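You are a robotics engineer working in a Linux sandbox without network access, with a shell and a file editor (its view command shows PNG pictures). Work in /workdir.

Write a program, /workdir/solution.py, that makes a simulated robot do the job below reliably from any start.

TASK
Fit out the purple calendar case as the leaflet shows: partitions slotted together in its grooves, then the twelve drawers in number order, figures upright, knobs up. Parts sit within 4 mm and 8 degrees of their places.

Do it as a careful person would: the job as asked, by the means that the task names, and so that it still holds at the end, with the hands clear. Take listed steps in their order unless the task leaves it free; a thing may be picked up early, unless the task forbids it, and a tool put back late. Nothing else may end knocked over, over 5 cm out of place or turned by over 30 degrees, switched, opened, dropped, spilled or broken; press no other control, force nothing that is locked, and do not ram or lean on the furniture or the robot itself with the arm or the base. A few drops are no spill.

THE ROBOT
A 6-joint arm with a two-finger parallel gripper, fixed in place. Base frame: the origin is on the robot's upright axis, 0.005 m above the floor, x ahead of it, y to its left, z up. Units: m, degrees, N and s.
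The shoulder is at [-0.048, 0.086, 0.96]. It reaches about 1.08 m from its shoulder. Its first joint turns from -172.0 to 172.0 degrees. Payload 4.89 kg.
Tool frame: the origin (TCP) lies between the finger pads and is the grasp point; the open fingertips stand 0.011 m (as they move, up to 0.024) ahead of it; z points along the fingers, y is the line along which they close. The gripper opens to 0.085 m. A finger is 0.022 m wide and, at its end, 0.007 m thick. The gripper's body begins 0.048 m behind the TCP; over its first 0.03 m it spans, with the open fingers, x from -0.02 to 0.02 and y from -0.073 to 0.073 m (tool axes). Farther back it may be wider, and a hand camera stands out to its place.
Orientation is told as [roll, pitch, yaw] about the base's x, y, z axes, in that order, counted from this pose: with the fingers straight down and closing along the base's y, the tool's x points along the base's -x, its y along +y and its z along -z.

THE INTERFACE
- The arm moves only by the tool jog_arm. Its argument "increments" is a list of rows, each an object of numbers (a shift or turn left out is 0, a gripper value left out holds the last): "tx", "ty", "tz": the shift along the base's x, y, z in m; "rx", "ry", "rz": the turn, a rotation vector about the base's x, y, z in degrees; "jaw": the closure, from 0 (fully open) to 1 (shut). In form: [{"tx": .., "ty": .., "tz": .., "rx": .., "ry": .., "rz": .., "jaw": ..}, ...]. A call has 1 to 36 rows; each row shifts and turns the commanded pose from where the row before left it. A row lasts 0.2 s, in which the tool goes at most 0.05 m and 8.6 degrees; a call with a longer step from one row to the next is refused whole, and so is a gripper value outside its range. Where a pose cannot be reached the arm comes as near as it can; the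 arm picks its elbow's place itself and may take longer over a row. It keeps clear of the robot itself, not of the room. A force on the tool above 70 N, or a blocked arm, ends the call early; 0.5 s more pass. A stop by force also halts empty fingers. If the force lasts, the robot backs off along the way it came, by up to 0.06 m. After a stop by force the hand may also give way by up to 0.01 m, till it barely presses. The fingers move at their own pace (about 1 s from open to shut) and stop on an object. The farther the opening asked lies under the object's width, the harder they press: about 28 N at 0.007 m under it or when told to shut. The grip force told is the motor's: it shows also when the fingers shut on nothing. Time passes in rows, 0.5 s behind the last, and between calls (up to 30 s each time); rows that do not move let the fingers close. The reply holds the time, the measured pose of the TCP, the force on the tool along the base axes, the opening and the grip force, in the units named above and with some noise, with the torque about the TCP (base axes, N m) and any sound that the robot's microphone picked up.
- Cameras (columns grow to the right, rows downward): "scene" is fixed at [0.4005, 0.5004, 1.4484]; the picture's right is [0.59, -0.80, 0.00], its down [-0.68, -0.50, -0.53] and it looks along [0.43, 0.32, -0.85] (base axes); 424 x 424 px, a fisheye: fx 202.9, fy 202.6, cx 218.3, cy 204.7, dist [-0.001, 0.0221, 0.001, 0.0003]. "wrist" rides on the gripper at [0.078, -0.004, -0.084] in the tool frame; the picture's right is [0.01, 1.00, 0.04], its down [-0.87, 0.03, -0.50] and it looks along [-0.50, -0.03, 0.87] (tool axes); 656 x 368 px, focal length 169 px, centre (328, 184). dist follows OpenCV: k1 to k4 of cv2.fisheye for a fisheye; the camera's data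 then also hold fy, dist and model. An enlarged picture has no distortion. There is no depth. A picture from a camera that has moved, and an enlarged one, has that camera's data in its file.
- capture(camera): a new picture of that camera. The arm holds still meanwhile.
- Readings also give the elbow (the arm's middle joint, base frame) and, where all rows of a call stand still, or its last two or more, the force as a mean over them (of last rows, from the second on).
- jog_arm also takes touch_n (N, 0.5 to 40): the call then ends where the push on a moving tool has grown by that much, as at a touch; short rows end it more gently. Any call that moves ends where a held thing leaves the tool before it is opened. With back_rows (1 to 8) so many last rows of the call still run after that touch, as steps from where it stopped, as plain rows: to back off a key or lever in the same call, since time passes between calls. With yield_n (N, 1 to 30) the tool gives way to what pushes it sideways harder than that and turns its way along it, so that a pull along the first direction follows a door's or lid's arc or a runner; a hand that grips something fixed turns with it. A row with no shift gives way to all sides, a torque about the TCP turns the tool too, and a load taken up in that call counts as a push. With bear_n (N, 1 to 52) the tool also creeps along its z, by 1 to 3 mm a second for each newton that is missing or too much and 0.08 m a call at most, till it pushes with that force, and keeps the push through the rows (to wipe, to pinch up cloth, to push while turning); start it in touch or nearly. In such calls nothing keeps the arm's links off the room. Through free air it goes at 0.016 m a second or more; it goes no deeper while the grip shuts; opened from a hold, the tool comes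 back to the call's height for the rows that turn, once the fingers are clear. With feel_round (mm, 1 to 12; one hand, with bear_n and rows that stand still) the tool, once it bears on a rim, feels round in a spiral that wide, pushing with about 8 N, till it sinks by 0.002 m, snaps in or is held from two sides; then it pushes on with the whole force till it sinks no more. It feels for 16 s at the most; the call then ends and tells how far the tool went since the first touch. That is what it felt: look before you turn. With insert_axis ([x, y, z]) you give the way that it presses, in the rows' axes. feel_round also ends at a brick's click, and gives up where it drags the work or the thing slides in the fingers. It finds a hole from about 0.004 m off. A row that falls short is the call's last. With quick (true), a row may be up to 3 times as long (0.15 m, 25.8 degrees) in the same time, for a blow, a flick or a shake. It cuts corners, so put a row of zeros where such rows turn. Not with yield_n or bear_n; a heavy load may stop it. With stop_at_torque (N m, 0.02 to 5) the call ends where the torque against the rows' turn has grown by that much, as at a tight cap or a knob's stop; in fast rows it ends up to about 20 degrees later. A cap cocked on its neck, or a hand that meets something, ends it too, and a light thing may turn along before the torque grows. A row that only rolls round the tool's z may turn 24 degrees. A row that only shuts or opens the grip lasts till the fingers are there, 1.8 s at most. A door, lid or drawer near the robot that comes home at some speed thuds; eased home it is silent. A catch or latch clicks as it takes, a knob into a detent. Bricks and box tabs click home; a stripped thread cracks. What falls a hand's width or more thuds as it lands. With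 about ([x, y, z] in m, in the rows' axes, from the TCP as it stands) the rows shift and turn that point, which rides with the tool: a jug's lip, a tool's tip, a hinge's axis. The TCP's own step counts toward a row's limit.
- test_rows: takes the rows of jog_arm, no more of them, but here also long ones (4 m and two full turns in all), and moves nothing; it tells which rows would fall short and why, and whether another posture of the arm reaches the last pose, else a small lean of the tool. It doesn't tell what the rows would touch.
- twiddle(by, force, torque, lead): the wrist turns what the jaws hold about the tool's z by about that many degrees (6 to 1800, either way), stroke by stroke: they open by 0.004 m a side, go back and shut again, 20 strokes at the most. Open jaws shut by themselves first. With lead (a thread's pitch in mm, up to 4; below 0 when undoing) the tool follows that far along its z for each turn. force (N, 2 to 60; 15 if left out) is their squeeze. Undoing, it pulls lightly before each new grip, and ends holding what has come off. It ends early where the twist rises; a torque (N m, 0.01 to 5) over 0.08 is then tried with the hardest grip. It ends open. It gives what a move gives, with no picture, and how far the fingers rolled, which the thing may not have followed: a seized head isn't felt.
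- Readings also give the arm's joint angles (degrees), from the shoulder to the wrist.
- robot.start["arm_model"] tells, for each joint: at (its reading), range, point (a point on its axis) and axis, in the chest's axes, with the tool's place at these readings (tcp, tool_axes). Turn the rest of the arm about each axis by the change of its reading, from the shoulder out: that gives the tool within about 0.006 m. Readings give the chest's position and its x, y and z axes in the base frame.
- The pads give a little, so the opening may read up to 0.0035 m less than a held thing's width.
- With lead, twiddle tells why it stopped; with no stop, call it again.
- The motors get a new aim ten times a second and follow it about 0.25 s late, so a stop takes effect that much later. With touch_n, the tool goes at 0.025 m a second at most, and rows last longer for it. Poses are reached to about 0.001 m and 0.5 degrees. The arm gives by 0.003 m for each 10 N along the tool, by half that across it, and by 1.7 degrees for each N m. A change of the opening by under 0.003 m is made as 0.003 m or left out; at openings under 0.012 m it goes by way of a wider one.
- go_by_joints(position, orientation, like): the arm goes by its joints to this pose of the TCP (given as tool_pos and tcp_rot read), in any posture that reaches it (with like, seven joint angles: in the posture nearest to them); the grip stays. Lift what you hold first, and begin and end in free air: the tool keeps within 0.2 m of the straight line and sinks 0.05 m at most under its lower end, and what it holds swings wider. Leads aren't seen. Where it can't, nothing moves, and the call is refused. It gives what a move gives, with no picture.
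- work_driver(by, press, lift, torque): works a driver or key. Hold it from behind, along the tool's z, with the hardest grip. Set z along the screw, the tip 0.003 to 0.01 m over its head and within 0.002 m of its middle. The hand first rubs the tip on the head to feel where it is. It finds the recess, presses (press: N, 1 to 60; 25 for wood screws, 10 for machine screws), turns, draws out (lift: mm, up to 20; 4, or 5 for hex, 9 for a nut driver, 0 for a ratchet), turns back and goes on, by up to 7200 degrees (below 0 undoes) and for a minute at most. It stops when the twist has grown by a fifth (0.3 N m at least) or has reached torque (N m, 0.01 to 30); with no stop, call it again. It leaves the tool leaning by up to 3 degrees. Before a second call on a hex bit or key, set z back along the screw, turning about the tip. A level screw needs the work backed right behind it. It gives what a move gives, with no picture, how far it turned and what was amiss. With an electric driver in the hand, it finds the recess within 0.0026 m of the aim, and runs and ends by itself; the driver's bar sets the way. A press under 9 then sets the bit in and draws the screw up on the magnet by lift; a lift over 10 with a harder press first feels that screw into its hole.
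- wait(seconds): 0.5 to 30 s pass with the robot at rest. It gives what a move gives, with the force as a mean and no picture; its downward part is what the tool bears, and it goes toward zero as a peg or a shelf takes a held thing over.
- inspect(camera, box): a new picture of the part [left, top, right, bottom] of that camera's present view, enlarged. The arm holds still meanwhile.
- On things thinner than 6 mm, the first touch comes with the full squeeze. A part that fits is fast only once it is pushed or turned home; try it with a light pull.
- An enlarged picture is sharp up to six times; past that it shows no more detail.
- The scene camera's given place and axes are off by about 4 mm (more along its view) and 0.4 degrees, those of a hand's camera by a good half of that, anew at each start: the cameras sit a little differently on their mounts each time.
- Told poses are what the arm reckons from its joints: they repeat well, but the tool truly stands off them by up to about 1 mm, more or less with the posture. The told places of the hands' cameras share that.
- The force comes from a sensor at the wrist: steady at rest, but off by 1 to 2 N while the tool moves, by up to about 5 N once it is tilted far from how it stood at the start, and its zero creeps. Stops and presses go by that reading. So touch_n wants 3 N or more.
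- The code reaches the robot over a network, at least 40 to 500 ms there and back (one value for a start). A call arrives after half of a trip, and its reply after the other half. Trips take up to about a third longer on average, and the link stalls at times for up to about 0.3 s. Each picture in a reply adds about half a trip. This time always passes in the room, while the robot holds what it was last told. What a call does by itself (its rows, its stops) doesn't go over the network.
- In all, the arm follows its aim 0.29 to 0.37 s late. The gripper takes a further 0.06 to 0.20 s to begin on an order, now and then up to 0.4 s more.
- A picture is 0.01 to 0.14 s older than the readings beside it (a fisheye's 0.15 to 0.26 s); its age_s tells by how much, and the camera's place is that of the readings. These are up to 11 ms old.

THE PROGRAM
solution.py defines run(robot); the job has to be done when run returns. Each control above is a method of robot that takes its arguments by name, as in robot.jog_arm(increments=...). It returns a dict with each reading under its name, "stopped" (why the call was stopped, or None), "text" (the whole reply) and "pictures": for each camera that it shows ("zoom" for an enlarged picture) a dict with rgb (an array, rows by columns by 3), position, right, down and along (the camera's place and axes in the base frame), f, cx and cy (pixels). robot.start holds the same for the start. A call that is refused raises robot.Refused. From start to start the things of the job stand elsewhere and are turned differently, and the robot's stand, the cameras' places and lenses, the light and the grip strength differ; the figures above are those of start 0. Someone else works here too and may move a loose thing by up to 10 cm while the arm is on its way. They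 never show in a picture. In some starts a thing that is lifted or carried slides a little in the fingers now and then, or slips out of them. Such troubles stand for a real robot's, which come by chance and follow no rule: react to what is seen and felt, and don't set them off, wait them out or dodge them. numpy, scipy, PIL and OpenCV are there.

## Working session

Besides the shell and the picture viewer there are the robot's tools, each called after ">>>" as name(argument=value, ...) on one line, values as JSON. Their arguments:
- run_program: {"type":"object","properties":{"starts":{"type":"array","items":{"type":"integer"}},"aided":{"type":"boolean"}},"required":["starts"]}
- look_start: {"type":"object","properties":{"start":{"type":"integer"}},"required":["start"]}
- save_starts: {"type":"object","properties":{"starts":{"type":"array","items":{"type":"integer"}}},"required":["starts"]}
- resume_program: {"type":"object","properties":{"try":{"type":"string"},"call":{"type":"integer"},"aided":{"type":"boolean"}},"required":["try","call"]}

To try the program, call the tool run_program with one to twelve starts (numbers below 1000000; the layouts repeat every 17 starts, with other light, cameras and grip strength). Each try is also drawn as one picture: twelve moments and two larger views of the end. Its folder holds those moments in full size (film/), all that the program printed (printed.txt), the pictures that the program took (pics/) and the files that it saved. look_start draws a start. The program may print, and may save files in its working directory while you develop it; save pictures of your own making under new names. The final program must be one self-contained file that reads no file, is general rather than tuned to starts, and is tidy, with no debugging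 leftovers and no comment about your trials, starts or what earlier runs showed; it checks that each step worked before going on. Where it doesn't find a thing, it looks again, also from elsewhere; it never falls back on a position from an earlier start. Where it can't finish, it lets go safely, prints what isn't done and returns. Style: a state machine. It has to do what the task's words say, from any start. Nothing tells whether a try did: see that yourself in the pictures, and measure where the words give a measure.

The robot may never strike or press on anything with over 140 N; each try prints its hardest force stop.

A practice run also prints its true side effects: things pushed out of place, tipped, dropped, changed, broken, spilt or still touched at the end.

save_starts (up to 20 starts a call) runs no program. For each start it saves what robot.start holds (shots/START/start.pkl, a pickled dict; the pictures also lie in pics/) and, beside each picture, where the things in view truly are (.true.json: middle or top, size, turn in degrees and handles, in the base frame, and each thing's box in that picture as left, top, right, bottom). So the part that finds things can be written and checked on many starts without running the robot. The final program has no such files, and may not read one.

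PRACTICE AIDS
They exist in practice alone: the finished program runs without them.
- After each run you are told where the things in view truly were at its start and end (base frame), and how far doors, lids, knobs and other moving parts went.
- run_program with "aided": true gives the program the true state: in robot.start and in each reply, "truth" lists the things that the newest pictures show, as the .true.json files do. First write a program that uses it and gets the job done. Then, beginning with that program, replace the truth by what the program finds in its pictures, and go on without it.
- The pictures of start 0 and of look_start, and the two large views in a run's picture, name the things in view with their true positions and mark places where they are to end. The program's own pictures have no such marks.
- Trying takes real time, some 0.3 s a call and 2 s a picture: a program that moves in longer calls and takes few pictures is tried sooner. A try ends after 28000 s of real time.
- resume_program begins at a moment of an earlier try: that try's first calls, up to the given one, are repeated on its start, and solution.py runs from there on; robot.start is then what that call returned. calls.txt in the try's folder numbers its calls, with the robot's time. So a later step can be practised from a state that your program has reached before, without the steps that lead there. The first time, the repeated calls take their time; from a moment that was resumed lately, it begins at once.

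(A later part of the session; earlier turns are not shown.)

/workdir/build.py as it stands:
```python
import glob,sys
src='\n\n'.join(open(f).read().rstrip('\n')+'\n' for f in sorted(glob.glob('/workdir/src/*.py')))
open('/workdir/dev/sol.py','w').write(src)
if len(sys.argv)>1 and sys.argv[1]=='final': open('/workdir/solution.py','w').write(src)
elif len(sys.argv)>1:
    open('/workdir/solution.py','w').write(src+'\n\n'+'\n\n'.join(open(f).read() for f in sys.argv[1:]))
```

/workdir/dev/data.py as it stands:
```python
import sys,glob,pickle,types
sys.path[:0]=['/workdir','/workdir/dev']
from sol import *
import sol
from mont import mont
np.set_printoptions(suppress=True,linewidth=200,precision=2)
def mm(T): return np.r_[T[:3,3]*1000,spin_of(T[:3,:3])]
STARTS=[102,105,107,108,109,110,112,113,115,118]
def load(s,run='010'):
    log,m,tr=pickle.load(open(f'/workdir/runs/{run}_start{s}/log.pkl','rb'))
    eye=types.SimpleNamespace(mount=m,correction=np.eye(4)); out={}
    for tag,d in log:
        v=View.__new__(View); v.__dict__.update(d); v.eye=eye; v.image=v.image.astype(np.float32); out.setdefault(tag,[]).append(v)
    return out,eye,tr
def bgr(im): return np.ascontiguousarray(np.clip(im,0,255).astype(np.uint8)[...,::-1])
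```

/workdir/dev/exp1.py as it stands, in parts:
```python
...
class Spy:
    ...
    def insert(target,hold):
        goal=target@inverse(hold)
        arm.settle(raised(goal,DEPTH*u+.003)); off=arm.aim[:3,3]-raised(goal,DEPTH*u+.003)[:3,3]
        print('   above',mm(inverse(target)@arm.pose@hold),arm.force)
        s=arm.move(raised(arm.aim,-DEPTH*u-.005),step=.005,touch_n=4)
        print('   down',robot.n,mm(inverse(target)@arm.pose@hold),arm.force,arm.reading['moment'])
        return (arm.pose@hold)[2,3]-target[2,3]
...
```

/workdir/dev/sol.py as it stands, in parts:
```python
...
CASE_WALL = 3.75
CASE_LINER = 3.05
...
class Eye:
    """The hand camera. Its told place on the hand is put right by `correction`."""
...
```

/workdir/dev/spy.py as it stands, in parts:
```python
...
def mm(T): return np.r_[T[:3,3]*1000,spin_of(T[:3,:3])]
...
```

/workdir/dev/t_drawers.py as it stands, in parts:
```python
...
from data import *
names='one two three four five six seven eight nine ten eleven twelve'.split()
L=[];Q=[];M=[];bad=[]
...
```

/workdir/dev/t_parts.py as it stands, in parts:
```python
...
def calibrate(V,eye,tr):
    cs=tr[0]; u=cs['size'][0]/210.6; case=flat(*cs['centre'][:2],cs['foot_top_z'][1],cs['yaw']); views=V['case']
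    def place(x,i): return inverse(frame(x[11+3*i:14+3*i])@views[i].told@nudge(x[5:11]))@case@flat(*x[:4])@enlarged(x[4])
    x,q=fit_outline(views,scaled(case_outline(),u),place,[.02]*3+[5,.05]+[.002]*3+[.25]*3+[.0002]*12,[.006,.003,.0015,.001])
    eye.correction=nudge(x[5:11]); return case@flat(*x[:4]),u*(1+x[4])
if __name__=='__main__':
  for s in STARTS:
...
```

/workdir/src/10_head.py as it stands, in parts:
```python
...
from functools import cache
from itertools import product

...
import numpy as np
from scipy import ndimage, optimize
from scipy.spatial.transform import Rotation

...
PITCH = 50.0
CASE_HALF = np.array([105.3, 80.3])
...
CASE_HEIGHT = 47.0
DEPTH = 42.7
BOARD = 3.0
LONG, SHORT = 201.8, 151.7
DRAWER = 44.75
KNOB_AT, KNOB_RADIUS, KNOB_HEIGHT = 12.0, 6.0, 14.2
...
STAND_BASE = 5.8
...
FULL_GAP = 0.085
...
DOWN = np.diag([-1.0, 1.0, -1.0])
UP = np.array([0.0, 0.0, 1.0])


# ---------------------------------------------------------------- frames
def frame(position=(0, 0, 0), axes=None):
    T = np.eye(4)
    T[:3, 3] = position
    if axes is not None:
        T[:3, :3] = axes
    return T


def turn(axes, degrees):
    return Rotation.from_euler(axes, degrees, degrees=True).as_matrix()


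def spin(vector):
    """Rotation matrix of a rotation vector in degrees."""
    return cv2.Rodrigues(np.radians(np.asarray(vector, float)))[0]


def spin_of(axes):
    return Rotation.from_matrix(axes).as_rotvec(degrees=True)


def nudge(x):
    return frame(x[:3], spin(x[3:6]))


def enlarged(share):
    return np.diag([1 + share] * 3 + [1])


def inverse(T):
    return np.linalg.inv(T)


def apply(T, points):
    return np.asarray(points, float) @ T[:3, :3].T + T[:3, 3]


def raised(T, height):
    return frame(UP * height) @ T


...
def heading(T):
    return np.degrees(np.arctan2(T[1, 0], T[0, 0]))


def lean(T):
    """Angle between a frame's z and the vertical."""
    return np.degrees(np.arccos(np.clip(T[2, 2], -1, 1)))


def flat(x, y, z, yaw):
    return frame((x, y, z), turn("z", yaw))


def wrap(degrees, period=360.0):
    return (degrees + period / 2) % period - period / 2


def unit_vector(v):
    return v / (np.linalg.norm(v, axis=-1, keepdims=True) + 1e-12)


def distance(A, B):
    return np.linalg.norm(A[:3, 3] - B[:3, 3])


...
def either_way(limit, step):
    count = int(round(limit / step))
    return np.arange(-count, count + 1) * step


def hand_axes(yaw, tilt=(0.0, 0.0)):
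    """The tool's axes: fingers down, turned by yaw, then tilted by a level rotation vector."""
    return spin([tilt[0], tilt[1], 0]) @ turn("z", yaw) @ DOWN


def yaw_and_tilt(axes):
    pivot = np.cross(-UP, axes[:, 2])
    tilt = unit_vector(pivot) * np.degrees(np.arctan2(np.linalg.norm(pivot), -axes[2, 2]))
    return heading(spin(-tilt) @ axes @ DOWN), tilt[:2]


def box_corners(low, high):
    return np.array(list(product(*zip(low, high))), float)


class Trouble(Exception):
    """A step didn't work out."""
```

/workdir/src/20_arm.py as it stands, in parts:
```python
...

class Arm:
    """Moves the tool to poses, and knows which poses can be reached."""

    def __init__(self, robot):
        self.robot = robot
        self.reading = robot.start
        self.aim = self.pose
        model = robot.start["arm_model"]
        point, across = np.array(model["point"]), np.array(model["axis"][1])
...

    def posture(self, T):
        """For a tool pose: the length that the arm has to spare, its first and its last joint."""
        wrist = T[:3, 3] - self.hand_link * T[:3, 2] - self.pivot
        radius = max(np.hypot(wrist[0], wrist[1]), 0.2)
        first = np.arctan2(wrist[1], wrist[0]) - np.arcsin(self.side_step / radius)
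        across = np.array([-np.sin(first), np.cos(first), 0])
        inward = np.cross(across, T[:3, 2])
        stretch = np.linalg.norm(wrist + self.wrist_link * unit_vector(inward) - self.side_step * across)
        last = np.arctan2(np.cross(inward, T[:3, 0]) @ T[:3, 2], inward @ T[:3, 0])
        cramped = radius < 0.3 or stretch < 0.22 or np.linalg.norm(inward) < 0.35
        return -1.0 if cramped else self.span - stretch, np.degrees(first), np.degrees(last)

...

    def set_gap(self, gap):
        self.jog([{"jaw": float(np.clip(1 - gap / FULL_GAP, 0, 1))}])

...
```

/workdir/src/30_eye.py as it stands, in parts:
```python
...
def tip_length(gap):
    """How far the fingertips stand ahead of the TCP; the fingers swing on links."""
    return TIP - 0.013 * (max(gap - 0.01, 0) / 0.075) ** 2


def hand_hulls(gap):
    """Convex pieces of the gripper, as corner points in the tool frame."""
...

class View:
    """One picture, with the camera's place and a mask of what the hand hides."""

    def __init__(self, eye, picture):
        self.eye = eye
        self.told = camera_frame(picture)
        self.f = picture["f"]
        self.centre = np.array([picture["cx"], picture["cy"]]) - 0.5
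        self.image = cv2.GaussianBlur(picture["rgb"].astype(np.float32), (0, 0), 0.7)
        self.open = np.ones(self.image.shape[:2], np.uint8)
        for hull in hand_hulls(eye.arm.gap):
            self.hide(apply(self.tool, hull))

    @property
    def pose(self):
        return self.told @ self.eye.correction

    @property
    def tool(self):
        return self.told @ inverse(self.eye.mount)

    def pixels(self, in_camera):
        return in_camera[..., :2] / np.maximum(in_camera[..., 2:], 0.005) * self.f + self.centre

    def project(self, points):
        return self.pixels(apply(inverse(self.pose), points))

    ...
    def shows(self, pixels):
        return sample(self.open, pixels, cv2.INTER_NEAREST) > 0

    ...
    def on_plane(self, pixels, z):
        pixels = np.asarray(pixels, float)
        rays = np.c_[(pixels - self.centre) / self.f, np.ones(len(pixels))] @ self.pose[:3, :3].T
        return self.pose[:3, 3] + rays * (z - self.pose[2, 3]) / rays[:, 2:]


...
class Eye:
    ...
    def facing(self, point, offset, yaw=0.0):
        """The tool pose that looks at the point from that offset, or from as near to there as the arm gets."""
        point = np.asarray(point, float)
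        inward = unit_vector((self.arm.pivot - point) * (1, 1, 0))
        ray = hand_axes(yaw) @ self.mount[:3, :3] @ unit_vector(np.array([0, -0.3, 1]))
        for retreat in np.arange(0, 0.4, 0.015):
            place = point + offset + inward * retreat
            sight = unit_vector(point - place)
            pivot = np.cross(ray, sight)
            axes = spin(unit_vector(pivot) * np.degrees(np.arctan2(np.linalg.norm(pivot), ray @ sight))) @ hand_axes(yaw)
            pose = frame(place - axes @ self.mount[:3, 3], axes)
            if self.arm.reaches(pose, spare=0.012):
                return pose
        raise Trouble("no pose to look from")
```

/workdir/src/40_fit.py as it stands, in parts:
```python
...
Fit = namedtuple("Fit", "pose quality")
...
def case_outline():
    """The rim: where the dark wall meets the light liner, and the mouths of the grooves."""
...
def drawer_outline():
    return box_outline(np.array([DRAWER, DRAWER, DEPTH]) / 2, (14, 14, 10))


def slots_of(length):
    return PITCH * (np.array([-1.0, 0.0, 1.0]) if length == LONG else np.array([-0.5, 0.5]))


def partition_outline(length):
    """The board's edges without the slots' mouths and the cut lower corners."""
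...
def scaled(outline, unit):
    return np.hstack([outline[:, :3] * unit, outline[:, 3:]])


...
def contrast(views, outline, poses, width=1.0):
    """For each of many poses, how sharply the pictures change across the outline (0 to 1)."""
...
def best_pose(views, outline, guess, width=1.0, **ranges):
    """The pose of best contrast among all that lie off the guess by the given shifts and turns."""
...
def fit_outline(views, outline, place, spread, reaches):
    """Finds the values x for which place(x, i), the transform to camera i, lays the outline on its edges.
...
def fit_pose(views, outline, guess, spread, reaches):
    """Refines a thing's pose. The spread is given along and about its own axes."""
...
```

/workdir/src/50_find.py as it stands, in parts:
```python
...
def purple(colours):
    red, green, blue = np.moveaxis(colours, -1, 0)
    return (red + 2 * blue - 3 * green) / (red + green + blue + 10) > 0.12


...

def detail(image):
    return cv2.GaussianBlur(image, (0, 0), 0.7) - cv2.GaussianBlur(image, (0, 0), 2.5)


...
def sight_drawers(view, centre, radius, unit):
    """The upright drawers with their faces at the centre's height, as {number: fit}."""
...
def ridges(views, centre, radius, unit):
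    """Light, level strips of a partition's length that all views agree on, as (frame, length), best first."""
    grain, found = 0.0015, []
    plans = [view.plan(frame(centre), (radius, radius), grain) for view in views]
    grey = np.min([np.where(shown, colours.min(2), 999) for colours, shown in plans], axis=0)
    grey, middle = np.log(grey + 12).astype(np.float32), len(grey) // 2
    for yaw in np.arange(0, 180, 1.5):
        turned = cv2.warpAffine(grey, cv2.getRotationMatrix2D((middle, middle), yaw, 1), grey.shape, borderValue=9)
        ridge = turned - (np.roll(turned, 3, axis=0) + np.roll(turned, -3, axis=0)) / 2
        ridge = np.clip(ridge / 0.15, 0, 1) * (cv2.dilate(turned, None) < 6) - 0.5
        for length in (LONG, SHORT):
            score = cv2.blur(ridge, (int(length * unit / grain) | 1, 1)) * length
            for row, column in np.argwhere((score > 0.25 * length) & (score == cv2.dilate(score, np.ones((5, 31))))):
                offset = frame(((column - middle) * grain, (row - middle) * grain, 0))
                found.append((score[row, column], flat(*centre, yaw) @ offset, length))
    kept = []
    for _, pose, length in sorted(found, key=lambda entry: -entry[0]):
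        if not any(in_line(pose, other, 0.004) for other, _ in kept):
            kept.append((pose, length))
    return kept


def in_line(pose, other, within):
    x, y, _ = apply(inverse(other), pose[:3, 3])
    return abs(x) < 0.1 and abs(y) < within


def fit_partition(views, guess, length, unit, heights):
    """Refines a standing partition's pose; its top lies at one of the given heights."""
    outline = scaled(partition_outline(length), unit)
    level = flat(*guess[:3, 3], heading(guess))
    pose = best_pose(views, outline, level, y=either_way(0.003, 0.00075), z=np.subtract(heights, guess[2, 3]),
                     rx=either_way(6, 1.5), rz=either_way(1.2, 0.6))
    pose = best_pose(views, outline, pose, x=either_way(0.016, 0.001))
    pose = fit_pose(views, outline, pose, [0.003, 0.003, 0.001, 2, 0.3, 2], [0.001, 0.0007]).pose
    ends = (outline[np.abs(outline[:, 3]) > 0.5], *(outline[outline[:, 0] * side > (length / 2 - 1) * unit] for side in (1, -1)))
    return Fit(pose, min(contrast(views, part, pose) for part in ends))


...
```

```bash
cd /workdir && python3 - <<'E'
p='src/10_head.py'; s=open(p).read()
a=s.index('def hand_axes'); b=s.index('def box_corners')
s=s[:a]+'''def hand_axes(yaw, tilt=(0.0, 0.0)):
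    """The tool's axes: fingers down, tilted by a level rotation vector, then turned by yaw."""
    return turn("z", yaw) @ spin([tilt[0], tilt[1], 0]) @ DOWN


def yaw_and_tilt(axes):
    tilt = swing(-UP, axes[:, 2])
    yaw = heading(spin(-tilt) @ axes @ DOWN)
    return yaw, (tilt @ turn("z", yaw))[:2]


'''+s[b:]
s=s.replace('''def nudge(x):''','''def swing(a, b):
    """The shortest rotation vector that turns direction a into direction b."""
    pivot = np.cross(a, b)
    return unit_vector(pivot) * np.degrees(np.arctan2(np.linalg.norm(pivot), a @ b))


def nudge(x):''')
open(p,'w').write(s)

p='src/20_arm.py'; s=open(p).read()
a=s.index('    def posture'); b=s.index('    def set_gap')
s=s[:a]+'''    def inward(self, point):
        return unit_vector((self.pivot - point) * (1, 1, 0))

    def posture(self, T):
        wrist = T[:3, 3] - self.hand_link * T[:3, 2] - self.pivot
        radius = max(np.hypot(wrist[0], wrist[1]), 0.2)
        first = np.arctan2(wrist[1], wrist[0]) - np.arcsin(self.side_step / radius)
        across = np.array([-np.sin(first), np.cos(first), 0])
        link = np.cross(across, T[:3, 2])
        forearm = wrist + self.wrist_link * unit_vector(link) - self.side_step * across
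        last = np.arctan2(np.cross(link, T[:3, 0]) @ T[:3, 2], link @ T[:3, 0])
        cramped = radius < 0.3 or np.linalg.norm(forearm) < 0.22 or np.linalg.norm(link) < 0.35
        return Posture(self.span - np.linalg.norm(forearm), cramped, np.degrees(first), np.degrees(last),
                       forearm[2] + self.pivot[2])

    def reaches(self, *poses, spare=0.006):
        return all(p.spare >= spare and not p.cramped and abs(p.last) < 166 for p in map(self.posture, poses))

    def way(self, start, goal, step=0.04):
        """Poses from start to goal, eased at both ends, kept in reach, turning as the last joint allows."""
        ends = []
        for T in (start, goal):
            yaw, tilt = yaw_and_tilt(T[:3, :3])
            posture = self.posture(T)
            ends.append(np.r_[T[:3, 3], posture.first - posture.last + wrap(yaw - posture.first + posture.last), tilt])
        change = ends[1] - ends[0]
        steps = max(np.linalg.norm(change[:3]) / step, (abs(change[3]) + np.linalg.norm(change[4:])) / 8.0)
        pace = np.ones(1) if steps < 0.4 else np.r_[0.35, 0.7, np.ones(max(0, int(steps - 1.1))), 0.7, 0.35]
        values = ends[0] + np.outer(np.cumsum(pace) / pace.sum(), change)
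        poses = [frame(v[:3], hand_axes(v[3], v[4:])) for v in values]
        return [frame(self.inward(T[:3, 3]) * max(0.0, 0.003 - self.posture(T).spare)) @ T for T in poses]

    def jog(self, rows, **options):
        self.reading = self.robot.jog_arm(increments=rows, **options)
        return self.reading["stopped"]

    def follow(self, goals, step, **options):
        """Goes through the goals in turn. Returns why it stopped short, or None."""
        poses, rows = [self.aim], []
        for goal in goals:
            poses += self.way(poses[-1], goal, step)
        for a, b in zip(poses, poses[1:] + poses[-1:]):
            pieces = 1 + int(distance(a, b) / 0.048)
            values = np.r_[b[:3, 3] - a[:3, 3], spin_of(b[:3, :3] @ a[:3, :3].T)] / pieces
            rows += [dict(zip(("tx", "ty", "tz", "rx", "ry", "rz"), values.tolist()))] * pieces
        for first in range(0, len(rows), 36):
            stopped = self.jog(rows[first:first + 36], **options)
            if stopped:
                self.aim = self.pose
                return stopped
        self.aim = poses[-1]
        return None

    def move(self, *goals, step=0.04):
        stopped = self.follow(goals, step)
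        if stopped:
            raise Trouble(stopped)

    def probe(self, goal, force=4, step=0.005):
        """Moves slowly toward the goal. Returns whether something stopped it."""
        return bool(self.follow([goal], step, touch_n=force))

    def settle(self, goal):
        """Takes up the joints' play at the goal, till the pose that is read agrees with it."""
        for _ in range(4):
            error = goal[:3, 3] - self.pose[:3, 3]
            if np.linalg.norm(error[:2]) < 0.0004 and abs(error[2]) < 0.001:
                break
            self.move(frame(0.7 * error) @ self.aim)

    def set_gap(self, gap):
        self.jog([{"jaw": float(np.clip(1 - gap / FULL_GAP, 0, 1))}])
'''
s=s.replace('''class Arm:''','''# The length that the arm has to spare, whether it is folded too tightly, its first and last joints'
# angles, and the height of the forearm's end.
Posture = namedtuple("Posture", "spare cramped first last forearm")


class Arm:''')
s=s.replace('''    @property
    def force(self):
        return np.array(self.reading["contact_force"])

''','')
open(p,'w').write(s)

p='src/30_eye.py'; s=open(p).read()
s=s.replace('''class View:''','''@cache
def hand_points(gap):
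    """Points all over the hand, with its camera and the wrist, in the tool frame."""
    ring = [(0.042 * np.cos(a), 0.042 * np.sin(a), z) for a in np.arange(8) * np.pi / 4 for z in (-0.075, -0.2)]
    hulls = hand_hulls(gap) + [np.array(ring), box_corners((0.04, -0.02, -0.115), (0.103, 0.014, -0.074)),
                               box_corners((-0.07, -0.016, -0.11), (-0.04, 0.016, -0.074))]
    points = [np.linspace(a, b, 5) for hull in hulls for a, b in combinations(hull, 2)]
    return np.unique(np.round(np.vstack(points), 4), axis=0)


class View:''')
s=s[:s.index('        inward = unit_vector((self.arm.pivot')]+'''        ray = hand_axes(yaw) @ self.mount[:3, :3] @ unit_vector(np.array([0, -0.25, 1]))
        for retreat in np.r_[0:0.4:0.015, -0.015:-0.2:-0.015]:
            place = point + offset + self.arm.inward(point) * retreat
            axes = spin(swing(ray, point - place)) @ hand_axes(yaw)
            pose = frame(place - axes @ self.mount[:3, 3], axes)
            if self.arm.reaches(pose, spare=0.012):
                return pose
        raise Trouble("there is no pose to look from")
'''
open(p,'w').write(s)

p='src/50_find.py'; s=open(p).read()
s=s.replace('''def detail(image):''','''def measure_case(views, guess, unit):
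    """Fits the case, its unit and the camera's place on the hand to pictures from several sides."""
    def place(v, i):
        camera = frame(v[11 + 3 * i:14 + 3 * i]) @ views[i].told @ nudge(v[5:11])
        return inverse(camera) @ guess @ flat(*v[:4]) @ enlarged(v[4])

    spread = [0.02] * 3 + [5, 0.05] + [0.002] * 3 + [0.25] * 3 + [0.0002] * 3 * len(views)
    x, quality = fit_outline(views, scaled(case_outline(), unit), place, spread, [0.008, 0.005, 0.003, 0.0015, 0.001])
    return Fit(guess @ flat(*x[:4]), quality), unit * (1 + x[4]), nudge(x[5:11])


def has_label(view, case, unit):
    """Whether the case's front wall bears the golden lettering; None if the wall is hidden."""
    wall = case @ frame(np.array([0, -CASE_HALF[1], -LABEL_AT]) * unit, turn("x", 90))
    colours, shown = view.plan(wall, (60 * unit, 18 * unit), unit)
    gold = np.log((colours[..., 1] + 5) / (colours[..., 2] + 5))
    margins, band = np.r_[2:8, -8:-2], np.r_[13:24]
    clear = shown.all(0) & purple(colours[2:8].mean(0)) & purple(colours[-8:-2].mean(0))
    if clear.mean() < 0.25:
        return None
    return np.median((gold[band].mean(0) - gold[margins].mean(0))[clear]) > 0.12


def detail(image):''')
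s=s[:s.index('def fit_partition')]+'''def partition_contrast(views, pose, length, unit):
    """The contrast along a partition's length or at either of its ends, whichever is least."""
    outline = partition_outline(length)
    pieces = np.abs(outline[:, 3]) > 0.5, outline[:, 0] == length / 2, outline[:, 0] == -length / 2
    return min(contrast(views, scaled(outline[piece], unit), pose) for piece in pieces)


def sight_partitions(views, centre, radius, unit):
    """The partitions that stand on the table at the centre's height, or in the stand, as (fit, length)."""
    found = []
    for top, length in ridges(views, centre + UP * (DEPTH + STAND_BASE) * unit, radius, unit)[:24]:
        near = sorted(views, key=lambda view: distance(view.pose, top) + ~view.shows(view.project(top[:3, 3])))[:3]
        outline = scaled(partition_outline(length), unit)
        for slant, sunk in (0, 0), (-5, 0), (5, 0), (0, STAND_BASE * unit):
            pose = raised(top, -sunk) @ frame(axes=turn("x", slant))
            pose = best_pose(near, outline, pose, y=either_way(0.003, 0.0005), rz=either_way(1.2, 0.4))
            pose = best_pose(near, outline, pose, x=either_way(0.016, 0.001))
            pose = fit_pose(near, outline, pose, [0.003, 0.003, 0.001, 2, 0.3, 2], [0.001, 0.0007]).pose
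            found.append((Fit(pose, partition_contrast(near, pose, length, unit)), length))
    kept = []
    for fit, length in sorted(found, key=lambda entry: -entry[0].quality):
        if fit.quality > 0.45 and not any(in_line(fit.pose, other.pose, 0.015) for other, _ in kept):
            kept.append((fit, length))
    return kept
'''
open(p,'w').write(s)
p='src/10_head.py'; s=open(p).read()
s=s.replace('from itertools import product','from itertools import combinations, product').replace('from scipy import ndimage, optimize\n','').replace('DEPTH = 42.7','LABEL_AT = 24.5\nDEPTH = 42.7')
open(p,'w').write(s)
E
cat > src/60_parts.py <<'E'
# ---------------------------------------------------------------- the parts

# A way to take a part: the tool's pose in the part's frame, the opening to come with, the width
# that the fingers should then find, and how awkward it is.
Grip = namedtuple("Grip", "tool gap width cost")


def tips_at(point, axes, gap=0.0):
    return frame(point, axes) @ frame((0, 0, -tip_length(gap)))


class Part:
    """A part's frame lies in the middle of its top. Its seats are given in the case's frame."""

    def __init__(self, name, size, outline, seats, unit):
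        self.name, self.seats, self.unit = name, seats, unit
        self.outline = scaled(outline, unit)
        self.body = box_corners((-size[0] / 2, -size[1] / 2, -DEPTH), (size[0] / 2, size[1] / 2, 0)) * unit
        self.boxes = [self.body]
        self.pose = None
        self.done = False

    @property
    def corners(self):
        return np.vstack(self.boxes)

    @property
    def middle(self):
        return apply(self.pose, self.body.mean(0))


class Partition(Part):
    def __init__(self, length, offset, unit):
        seat = flat(0, offset * unit, 0, 0) if length == LONG else flat(offset * unit, 0, 0, 90)
        super().__init__("a long partition" if length == LONG else "a short partition", (length, BOARD),
                         partition_outline(length), [seat, seat @ flat(0, 0, 0, 180)], unit)
        self.length = length

    def grips(self):
        """By its faces, from the top edge, between the slots."""
        places = (-0.016, 0.016) if self.length == LONG else (-0.03, 0, 0.03)
        return [Grip(tips_at((x, 0, -0.018), hand_axes(yaw, (0, tilt))), 0.022, BOARD * self.unit,
                     max(tilt, -2 * tilt) + 400 * (abs(x) - min(map(abs, places))))
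                for x, yaw, tilt in product(places, (0, 180), range(-15, 46, 5))]

    def refit(self, view, pose, held):
        """Seen edge on, the top shows the board's place along and across it, and its heading."""
        top = self.outline[self.outline[:, 2] == 0]
        if held:
            top = top * (np.arange(15) // 3 != 2)
        else:
            pose = best_pose([view], top, pose, 2.0, y=either_way(0.008, 0.0004), rz=either_way(4, 0.4))
        pose = best_pose([view], top, pose, 2.0, x=either_way(0.006, 0.0003))
        return fit_pose([view], top, pose, [0.002, 0.001, 0.003 if held else 0.0003, 0.01, 0.01, 1], [0.001, 0.0005])


class Drawer(Part):
    def __init__(self, number, unit):
        row, column = divmod(number - 1, 4)
        seat = frame(np.array([column - 1.5, 1 - row, 0]) * PITCH * unit)
        super().__init__(f"drawer {number}", (DRAWER, DRAWER), drawer_outline(), [seat], unit)
        self.number = number
        self.boxes.append(box_corners((-KNOB_RADIUS, KNOB_AT - KNOB_RADIUS, 0),
                                      (KNOB_RADIUS, KNOB_AT + KNOB_RADIUS, KNOB_HEIGHT)) * unit)

    def grips(self):
        """By its knob, from any side."""
        return [Grip(tips_at((0, KNOB_AT * self.unit, 0.002 + 0.011 * np.sin(np.radians(abs(tilt)))),
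                             hand_axes(yaw, (0, tilt))), 0.034, 2 * KNOB_RADIUS * self.unit, 2 * abs(tilt))
                for yaw, tilt in product(range(0, 360, 15), (0, -10, -20, -30))]

    def refit(self, view, pose, held):
        spread = [0.003] * 3 + [4] * 3 if held else [0.005, 0.005, 0.002, 0.1, 0.1, 3]
        if not held:
            pose = best_pose([view], self.outline, pose, 3.0, x=either_way(0.008, 0.001), y=either_way(0.008, 0.001),
                             rz=either_way(6, 2))
        return fit_pose([view], self.outline, pose, spread, [0.004 if held else 0.002, 0.002, 0.001, 0.0005])
E
cat > src/70_table.py <<'E'
# ---------------------------------------------------------------- what stands on the table

Plan = namedtuple("Plan", "grip target")


def box_distance(points, pose, corners):
    """How near the points come to a box; below zero inside it."""
    beyond = np.abs(apply(inverse(pose), points) - corners.mean(0)) - np.ptp(corners, axis=0) / 2
    return (np.linalg.norm(beyond.clip(0), axis=1) + beyond.max(1).clip(None, 0)).min(initial=1.0)


class Table:
    """The case and the parts as last seen, and the room that they leave the hand."""

    def __init__(self, arm, case, unit):
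        self.arm, self.case, self.unit = arm, case, unit
        self.z = case[2, 3] - CASE_HEIGHT * unit
        self.case_box = box_corners(np.r_[-CASE_HALF, -CASE_HEIGHT], np.r_[CASE_HALF, 0]) * unit
        self.partitions = ([Partition(LONG, offset, unit) for offset in slots_of(SHORT)]
                           + [Partition(SHORT, offset, unit) for offset in slots_of(LONG)])
        self.drawers = [Drawer(number, unit) for number in range(1, 13)]
        self.parts = self.partitions + self.drawers

    @property
    def rim(self):
        return apply(self.case, self.case_box[1::2])

    def over_case(self, point):
        return (np.abs(apply(inverse(self.case), point)[:2]) < CASE_HALF * self.unit + 0.004).all()

    def note_drawers(self, views, level=0.0):
        """Takes in the upright drawers that stand so far above the table. Returns those that were seen."""
        z, sightings, seen = self.z + level + DEPTH * self.unit, [], []
        for view in views:
            centre = view.on_plane([np.array(view.open.shape[::-1]) / 2], z)[0]
            sightings += sight_drawers(view, centre, 0.3, self.unit).items()
        for number, fit in sorted(sightings, key=lambda entry: -entry[1].quality):
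            drawer = self.drawers[number - 1]
            if drawer not in seen and all(distance(fit.pose, other.pose) > 0.03 for other in seen):
                drawer.pose = fit.pose
                seen.append(drawer)
        for drawer in self.drawers:
            if drawer not in seen and drawer.pose is not None and any(distance(drawer.pose, d.pose) < 0.03 for d in seen):
                drawer.pose = None
        return seen

    def loose_partitions(self, views, centre, radius):
        found = sight_partitions(views, np.r_[centre[:2], self.z], radius, self.unit)
        return [(fit.pose, length) for fit, length in found if not self.over_case(fit.pose[:3, 3])]

    def note_partitions(self, views, centre):
        """Takes in the standing partitions, the nearest to the robot first. Returns those that were seen."""
        found, seen = self.loose_partitions(views, centre, 0.25), []
        for kind in (LONG, SHORT):
            poses = sorted((pose for pose, length in found if length == kind), key=lambda T: np.hypot(*T[:2, 3]))
            for part, pose in zip([p for p in self.partitions if p.length == kind and not p.done], poses):
                foot = apply(pose, (0, 0, -0.7 * DEPTH * self.unit))
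                part.pose = flat(foot[0], foot[1], pose[2, 3], heading(pose))
                seen.append(part)
        return seen

    def clearance(self, points, leaving_out=()):
        """How near the points come to the case or to a loose part."""
        points = points[points[:, 2] < self.z + 0.15]
        loose = [part for part in self.parts if not part.done and part.pose is not None and part not in leaving_out]
        boxes = [(self.case, self.case_box)] + [(part.pose, box) for part in loose for box in part.boxes]
        boxes += [(self.case @ part.seats[0], part.boxes[1]) for part in self.drawers if part.done]
        return min(box_distance(points, pose, box) for pose, box in boxes)

    def admits(self, part, pose, grip):
        """Whether the hand can come to the part at this pose, and leave again."""
        tool = pose @ grip.tool
        if tool[2, 2] > -0.3 or not self.arm.reaches(tool, raised(tool, 0.08)):
            return False
        hand = apply(tool, hand_points(grip.gap))
        return (hand[:, 2].min() > self.z + 0.001 and self.arm.posture(tool).forearm > self.z + 0.13
                and self.clearance(hand, [part]) > 0.001)

    def plan(self, part, pose, targets):
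        """The handiest way to bring a part from this pose to one of the targets, and what it costs."""
        def twist(tool):
            return (yaw_and_tilt(tool[:3, :3])[0] / 60) ** 2

        options = [(grip.cost + 1.5 * twist(pose @ grip.tool) + twist(target @ grip.tool), Plan(grip, target))
                   for grip in part.grips() if self.admits(part, pose, grip) for target in targets]
        for cost, plan in sorted(options, key=lambda option: option[0]):
            if self.admits(part, plan.target, plan.grip):
                return plan, cost
        return None, np.inf

    def seats(self, part):
        return [self.case @ seat for seat in part.seats]

    def plan_draw(self):
        """A partition by which to draw the stand a little, and how, so that all in it come within reach."""
        parts = [p for p in self.partitions if not p.done and p.pose is not None
                 and p.pose[2, 3] > self.z + (DEPTH + STAND_BASE / 2) * self.unit]
        if not parts:
            return None, None
        centre = np.mean([part.middle for part in parts], axis=0)
        shifts = [np.zeros(3)] + [turn("z", a) @ self.arm.inward(centre) * d for d in (0.015, 0.03) for a in (0, -40, 40)]
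        for shift, yaw in sorted(product(shifts, either_way(18, 6)), key=lambda m: 600 * np.linalg.norm(m[0]) + abs(m[1])):
            motion = flat(*(centre + shift), yaw) @ frame(-centre)
            swept = np.vstack([apply(motion @ p.pose, p.outline[:, :3] * (1, 16, 1)) for p in parts])
            if all(self.plan(p, motion @ p.pose, self.seats(p))[1] < AWKWARD for p in parts[::-1]):
                if np.allclose(motion, np.eye(4)):
                    break
                for part in sorted(parts, key=lambda p: np.linalg.norm(p.middle - centre)):
                    plan, cost = self.plan(part, part.pose, [part.pose])
                    if cost < AWKWARD and self.clearance(swept, parts) > 0.004:
                        return part, Plan(plan.grip, motion @ part.pose)
        return None, None
E
python3 - <<'E'
p='/workdir/src/10_head.py'; s=open(p).read()
s=s.replace('''UP = np.array([0.0, 0.0, 1.0])
''','''UP = np.array([0.0, 0.0, 1.0])
AWKWARD = 48
''')
open(p,'w').write(s)
E
python3 build.py; ls shots | tr '\n' ' '; cat > dev/t_plan.py <<'E'
import sys,time,json; sys.path.insert(0,'/workdir/dev')
from data import *
names='one two three four five six seven eight nine ten eleven twelve'.split()
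def world(s):
    st=pickle.load(open(f'/workdir/shots/{s}/start.pkl','rb')); arm=Arm(types.SimpleNamespace(start=st)); tr={}
    for f in glob.glob(f'/workdir/shots/{s}/**/*.true.json',recursive=True):
        j=json.load(open(f)); j=j if isinstance(j,list) else next(v for v in j.values() if isinstance(v,list))
        for t in j: tr[(t['name'],tuple(t.get('centre',())))]=t
    tr=list(tr.values()); cs=[t for t in tr if 'case' in t['name']][0]; u=cs['size'][0]/210.6
    T=Table(arm,flat(*cs['centre'][:2],cs['foot_top_z'][1],cs['yaw']),u)
    ps=sorted([t for t in tr if t['name'].endswith('partition')],key=lambda t:(t['name'],t['centre'][0]))
    for p,t in zip(T.partitions,ps): p.pose=flat(*t['centre'][:2],t['foot_top_z'][1],t['yaw'])
    for t in tr:
        if 'drawer' in t['name']: T.drawers[names.index(t['name'].split()[1])].pose=flat(*t['centre'][:2],T.z+DEPTH*u,t['yaw'])
    return T
if __name__=='__main__':
  for s in range(17):
    T=world(s); t0=time.time(); out=[]
    for p in T.parts:
        out.append('?' if p.pose is None else '%.0f'%T.plan(p,p.pose,T.seats(p))[1])
    t1=time.time(); p,pl=T.plan_draw()
    print(s,*out,'|',None if p is None else (T.parts.index(p),((pl.target[:2,3]-p.pose[:2,3])*1000).round(),round(wrap(heading(pl.target)-heading(p.pose)))),'%.1f %.1f'%(t1-t0,time.time()-t1))
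E
python3 dev/t_plan.py
```

```text
0 1 10 1000 11 12 13 14 15 16 17 18 19 2 20 24 28 3 34 37 4 5 5003 6 7 8 9 0 inf inf inf inf inf 1 0 0 1 2 0 0 4 20 1 ? ? | None 4.1 1.5
1 inf inf inf inf inf 1 5 2 0 2 0 3 3 1 2 ? ? | None 4.9 9.7
2 inf inf inf inf inf 1 1 0 0 0 1 2 1 0 2 ? ? | None 6.2 21.9
3 inf inf inf inf inf 0 0 0 0 5 2 4 21 0 2 ? ? | None 5.7 21.2
4 inf inf inf inf inf 5 0 1 3 1 1 0 0 1 0 ? ? | None 6.3 24.1
5 inf inf inf inf inf 1 22 5 40 0 1 0 5 4 1 ? ? | None 4.9 13.8
6 inf inf inf inf inf 2 0 2 1 2 2 5 1 3 2 ? ? | None 5.8 24.9
7 inf inf inf inf inf 21 1 4 0 1 0 1 4 0 21 ? ? | None 4.4 6.9
8 inf inf inf inf inf 3 0 3 1 1 0 1 1 2 4 ? ? | None 5.8 21.6
9 inf inf inf inf inf 3 2 1 0 0 2 0 2 5 1 ? ? | None 5.7 15.9
10 inf inf inf inf inf 1 0 21 3 1 0 0 0 1 1 ? ? | None 5.2 14.4
11 inf inf inf inf inf 23 1 5 0 0 2 5 3 1 0 ? ? | None 3.7 0.4
12 inf inf inf inf inf 4 3 1 2 40 1 0 1 5 4 ? ? | None 5.7 17.1
13 inf inf inf inf inf 4 2 4 5 0 1 0 0 0 1 ? ? | None 4.4 7.0
14 inf inf inf inf inf 2 2 20 1 5 0 0 25 4 4 ? ? | None 4.4 8.5
15 inf inf inf inf inf 4 5 1 0 4 4 5 1 5 0 ? ? | None 5.5 18.0
16 inf inf inf inf inf 2 0 5 3 0 5 2 20 4 0 ? ? | None 3.5 1.5
```

```bash
cd /workdir && python3 - <<'E'
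p='src/70_table.py'; s=open(p).read()
s=s.replace('''        self.case_box = box_corners(np.r_[-CASE_HALF, -CASE_HEIGHT], np.r_[CASE_HALF, 0]) * unit
''','''        self.box = box_corners(np.r_[-CASE_HALF, -CASE_HEIGHT], np.r_[CASE_HALF, 0]) * unit
        sides = [(self.box[self.box @ out > 0], out) for out in np.vstack([np.eye(3)[:2], -np.eye(3)[:2]])]
        self.walls = [np.vstack([side, side - out * (CASE_WALL + CASE_LINER) * unit]) for side, out in sides]
''').replace('self.case_box[1::2]','self.box[1::2]')
a=s.index('    def clearance'); b=s.index('    def admits')
s=s[:a]+'''    def clearance(self, points, leaving_out=()):
        """How near the points come to the case or to a part."""
        points = points[points[:, 2] < self.z + 0.12]
        boxes = [(self.case, wall) for wall in self.walls]
        boxes += [(self.seats(part)[0] if part.done else part.pose, box) for part in self.parts
                  if part.pose is not None and part not in leaving_out for box in part.boxes]
        return min(box_distance(points, pose, box) for pose, box in boxes)

'''+s[b:]
s=s.replace('''                   for grip in part.grips() if self.admits(part, pose, grip) for target in targets]''','''                   for grip in part.grips() if self.arm.reaches(pose @ grip.tool) for target in targets]''')
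s=s.replace("            if self.admits(part, plan.target, plan.grip):","            if self.admits(part, pose, plan.grip) and self.admits(part, plan.target, plan.grip):")
open(p,'w').write(s)
E
python3 build.py; python3 dev/t_plan.py
```

```text
0 2 2 3 28 inf 1 0 0 1 2 0 0 4 20 1 ? ? | (2, array([0., 0.]), -12) 0.3 0.2
1 4 4 3 9 19 1 5 2 0 2 0 3 3 1 2 ? ? | None 0.3 0.1
2 2 2 4 4 4 1 1 0 0 0 1 2 1 0 2 ? ? | None 0.3 0.1
3 3 3 1 1 2 0 0 0 0 5 2 4 21 0 2 ? ? | None 0.3 0.1
4 3 3 5 5 5 5 0 1 3 1 1 0 0 1 0 ? ? | None 0.3 0.1
5 5 5 2 2 2 1 22 5 40 0 1 0 5 4 1 ? ? | None 0.3 0.1
6 4 4 3 3 3 2 0 2 1 2 2 5 1 3 2 ? ? | None 0.3 0.1
7 5 5 3 9 19 21 1 4 0 1 0 1 4 0 21 ? ? | None 0.3 0.1
8 2 2 4 4 4 3 0 3 1 1 0 1 1 2 4 ? ? | None 0.3 0.1
9 3 3 1 1 1 3 2 1 0 0 2 0 2 5 1 ? ? | None 0.3 0.1
10 3 3 2 2 2 1 0 21 3 1 0 0 0 1 1 ? ? | None 0.3 0.1
11 4 4 22 inf inf 23 1 5 0 0 2 5 3 1 0 ? ? | None 0.3 0.7
12 3 3 2 2 2 4 3 1 2 40 1 0 1 5 4 ? ? | None 0.3 0.1
13 5 5 3 8 18 4 2 4 5 0 1 0 0 0 1 ? ? | None 0.3 0.1
14 5 5 3 9 19 2 2 20 1 5 0 0 25 4 4 ? ? | None 0.3 0.1
15 4 4 2 2 2 4 5 1 0 4 4 5 1 5 0 ? ? | None 0.3 0.1
16 5 5 18 33 inf 2 0 5 3 0 5 2 20 4 0 ? ? | (2, array([0., 0.]), -18) 0.3 0.8
```

```bash
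cd /workdir && cat > /tmp/v.py <<'E'
import sys; sys.path.insert(0,'/workdir/dev')
from t_plan import *
for s in (11,16):
  T=world(s); parts=T.partitions; c=np.mean([p.middle for p in parts],0)
  for d,a in ((0,0),(.02,0),(.035,0),(.035,-30),(.035,-60)):
    out=[]
    for yaw in (-24,-18,-12,-6,0,6):
        M=flat(*(c+turn('z',a)@T.arm.inward(c)*d),yaw)@frame(-c)
        sw=np.vstack([apply(M@p.pose,p.outline[:,:3]) for p in parts]+[apply(M@p.pose,box_corners((-.068,-.025,-.045),(.068,.025,-.03))) for p in parts])
        out.append('%3.0f/%3.0f'%(T.plan(parts[4],M@parts[4].pose,T.seats(parts[4]))[1],T.clearance(sw,parts)*1000))
    print(s,d,a,*out)
E
python3 /tmp/v.py
```

```text
11 0 0 inf/ 49 inf/ 43 inf/ 39 inf/ 33 inf/ 26 inf/ 21
11 0.02 0 inf/ 38 inf/ 33 inf/ 28 inf/ 22 inf/ 16 inf/ 10
11 0.035 0 inf/ 30  40/ 25 inf/ 20 inf/ 14 inf/  8 inf/  2
11 0.035 -30 inf/ 47 inf/ 42 inf/ 38 inf/ 32 inf/ 25 inf/ 19
11 0.035 -60 inf/ 65 inf/ 60 inf/ 55 inf/ 49 inf/ 43 inf/ 37
16 0 0  47/ 65  35/ 73  56/ 79 inf/ 74 inf/ 67 inf/ 61
16 0.02 0 inf/ 55 inf/ 62 inf/ 66 inf/ 65 inf/ 58 inf/ 52
16 0.035 0  27/ 41  42/ 52 inf/ 55 inf/ 58 inf/ 51 inf/ 45
16 0.035 -30 inf/ 53 inf/ 63  31/ 72 inf/ 76 inf/ 69 inf/ 63
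16 0.035 -60 inf/ 71  32/ 80  36/ 90 inf/ 93 inf/ 86 inf/ 80
```

```bash
cd /workdir && sed -i 's/range(-15, 46, 5)/range(-35, 46, 5)/; s/max(tilt, -2 \* tilt)/max(tilt, -1.2 * tilt)/' src/60_parts.py && python3 build.py && python3 /tmp/v.py && python3 - <<'E'
import sys; sys.path.insert(0,'/workdir/dev')
from t_plan import *
M=[]
for s in range(20):
    st=pickle.load(open(f'/workdir/shots/{s}/start.pkl','rb')); r=types.SimpleNamespace(start=st); arm=Arm(r); M.append(np.r_[mm(Eye(r,arm).mount),mm(arm.pose)[:3]])
print(np.min(M,0),np.max(M,0),st['arm_model']['range'])
E
```

```text
11 0 0 inf/ 49 inf/ 43 inf/ 39 inf/ 33 inf/ 26 inf/ 21
11 0.02 0 inf/ 38 inf/ 33 inf/ 28 inf/ 22 inf/ 16 inf/ 10
11 0.035 0 inf/ 30  40/ 25  58/ 20 inf/ 14 inf/  8 inf/  2
11 0.035 -30 inf/ 47 inf/ 42  58/ 38 inf/ 32 inf/ 25 inf/ 19
11 0.035 -60 inf/ 65 inf/ 60 inf/ 55 inf/ 49 inf/ 43 inf/ 37
16 0 0  47/ 65  35/ 73  45/ 79  57/ 74 inf/ 67 inf/ 61
16 0.02 0 inf/ 55 inf/ 62 inf/ 66 inf/ 65 inf/ 58 inf/ 52
16 0.035 0  26/ 41  42/ 52 inf/ 55 inf/ 58 inf/ 51 inf/ 45
16 0.035 -30 inf/ 53 inf/ 63  31/ 72 inf/ 76 inf/ 69 inf/ 63
16 0.035 -60 inf/ 71  32/ 80  36/ 90 inf/ 93 inf/ 86 inf/ 80
[  73.54   -4.5   -86.13  -26.95  -25.3    83.01  245.9  -296.9   987.6 ] [  81.26    6.5   -80.3   -14.16  -14.95   94.02  628.1   519.1  1098.8 ] [[-170.0, 170.0], [-95.0, 112.0], [0.0, 0.0], [2.0, 164.0], [-66.0, 273.0], [-170.0, 170.0], [-175.0, 175.0]]
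```

```bash
cd /workdir && sed -i 's/range(-35, 46, 5)/range(-25, 41, 5)/' src/60_parts.py && sed -i 's/^AWKWARD = 48/AWKWARD = 28/' src/10_head.py && python3 - <<'E'
p='src/70_table.py'; s=open(p).read()
s=s[:s.index('    def plan_draw')]+'''    def in_stand(self):
        return [part for part in self.partitions if not part.done and part.pose is not None and lean(part.pose) < 8
                and abs(part.pose[2, 3] - self.z - (DEPTH + STAND_BASE) * self.unit) < STAND_BASE * self.unit / 2]

    def plan_draw(self, part):
        """A partition by which to draw the stand along, and the plan for it, that bring this part within reach."""
        parts = self.in_stand()
        handle = min(parts, key=lambda other: np.linalg.norm(other.middle - self.arm.pivot))
        toward = handle.pose[:3, 1] * np.sign(handle.pose[:3, 1] @ self.arm.inward(handle.middle))
        for shift, yaw in sorted(product(np.arange(0, 0.11, 0.015), either_way(18, 6)), key=lambda m: 400 * m[0] + abs(m[1])):
            motion = flat(*(handle.middle + turn("z", yaw / 2) @ toward * shift), yaw) @ frame(-handle.middle)
            swept = np.vstack([apply(motion @ other.pose, other.outline[:, :3] * (1, 12, 1)) for other in parts])
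            if self.clearance(swept, parts) > 0.003 and self.plan(part, motion @ part.pose, self.seats(part), parts)[1] < 0.7 * AWKWARD:
                return handle, self.plan(handle, handle.pose, [motion @ handle.pose], parts)[0]
        return handle, None
'''
s=s.replace('def admits(self, part, pose, grip):','def admits(self, pose, grip, moving):').replace('self.clearance(hand, [part])','self.clearance(hand, moving)')
s=s.replace('def plan(self, part, pose, targets):','def plan(self, part, pose, targets, moving=()):')
s=s.replace('if self.admits(part, pose, plan.grip) and self.admits(part, plan.target, plan.grip):','if all(self.admits(place, plan.grip, [part, *moving]) for place in (pose, plan.target)):')
s=s.replace('the nearest to the robot first','the farthest from the robot first').replace('key=lambda T: np.hypot(*T[:2, 3]))','key=lambda T: -np.hypot(*T[:2, 3]))')
open(p,'w').write(s)
E
python3 build.py; cat > /tmp/v.py <<'E'
import sys; sys.path.insert(0,'/workdir/dev')
from t_plan import *
for s in (0,11,16):
  T=world(s); P=T.partitions; P[0].done=P[1].done=True
  p,pl=T.plan_draw(P[4]); print(s,(T.parts.index(p),((pl.target[:2,3]-p.pose[:2,3])*1000).round(),round(wrap(heading(pl.target)-heading(p.pose)))),pl.grip.cost)
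E
python3 /tmp/v.py
```

```text
0 (2, array([-56., -21.]), 0) 0
11 (2, array([-85., -29.]), -6) 20
16 (2, array([-60.,   4.]), -12) 15
```

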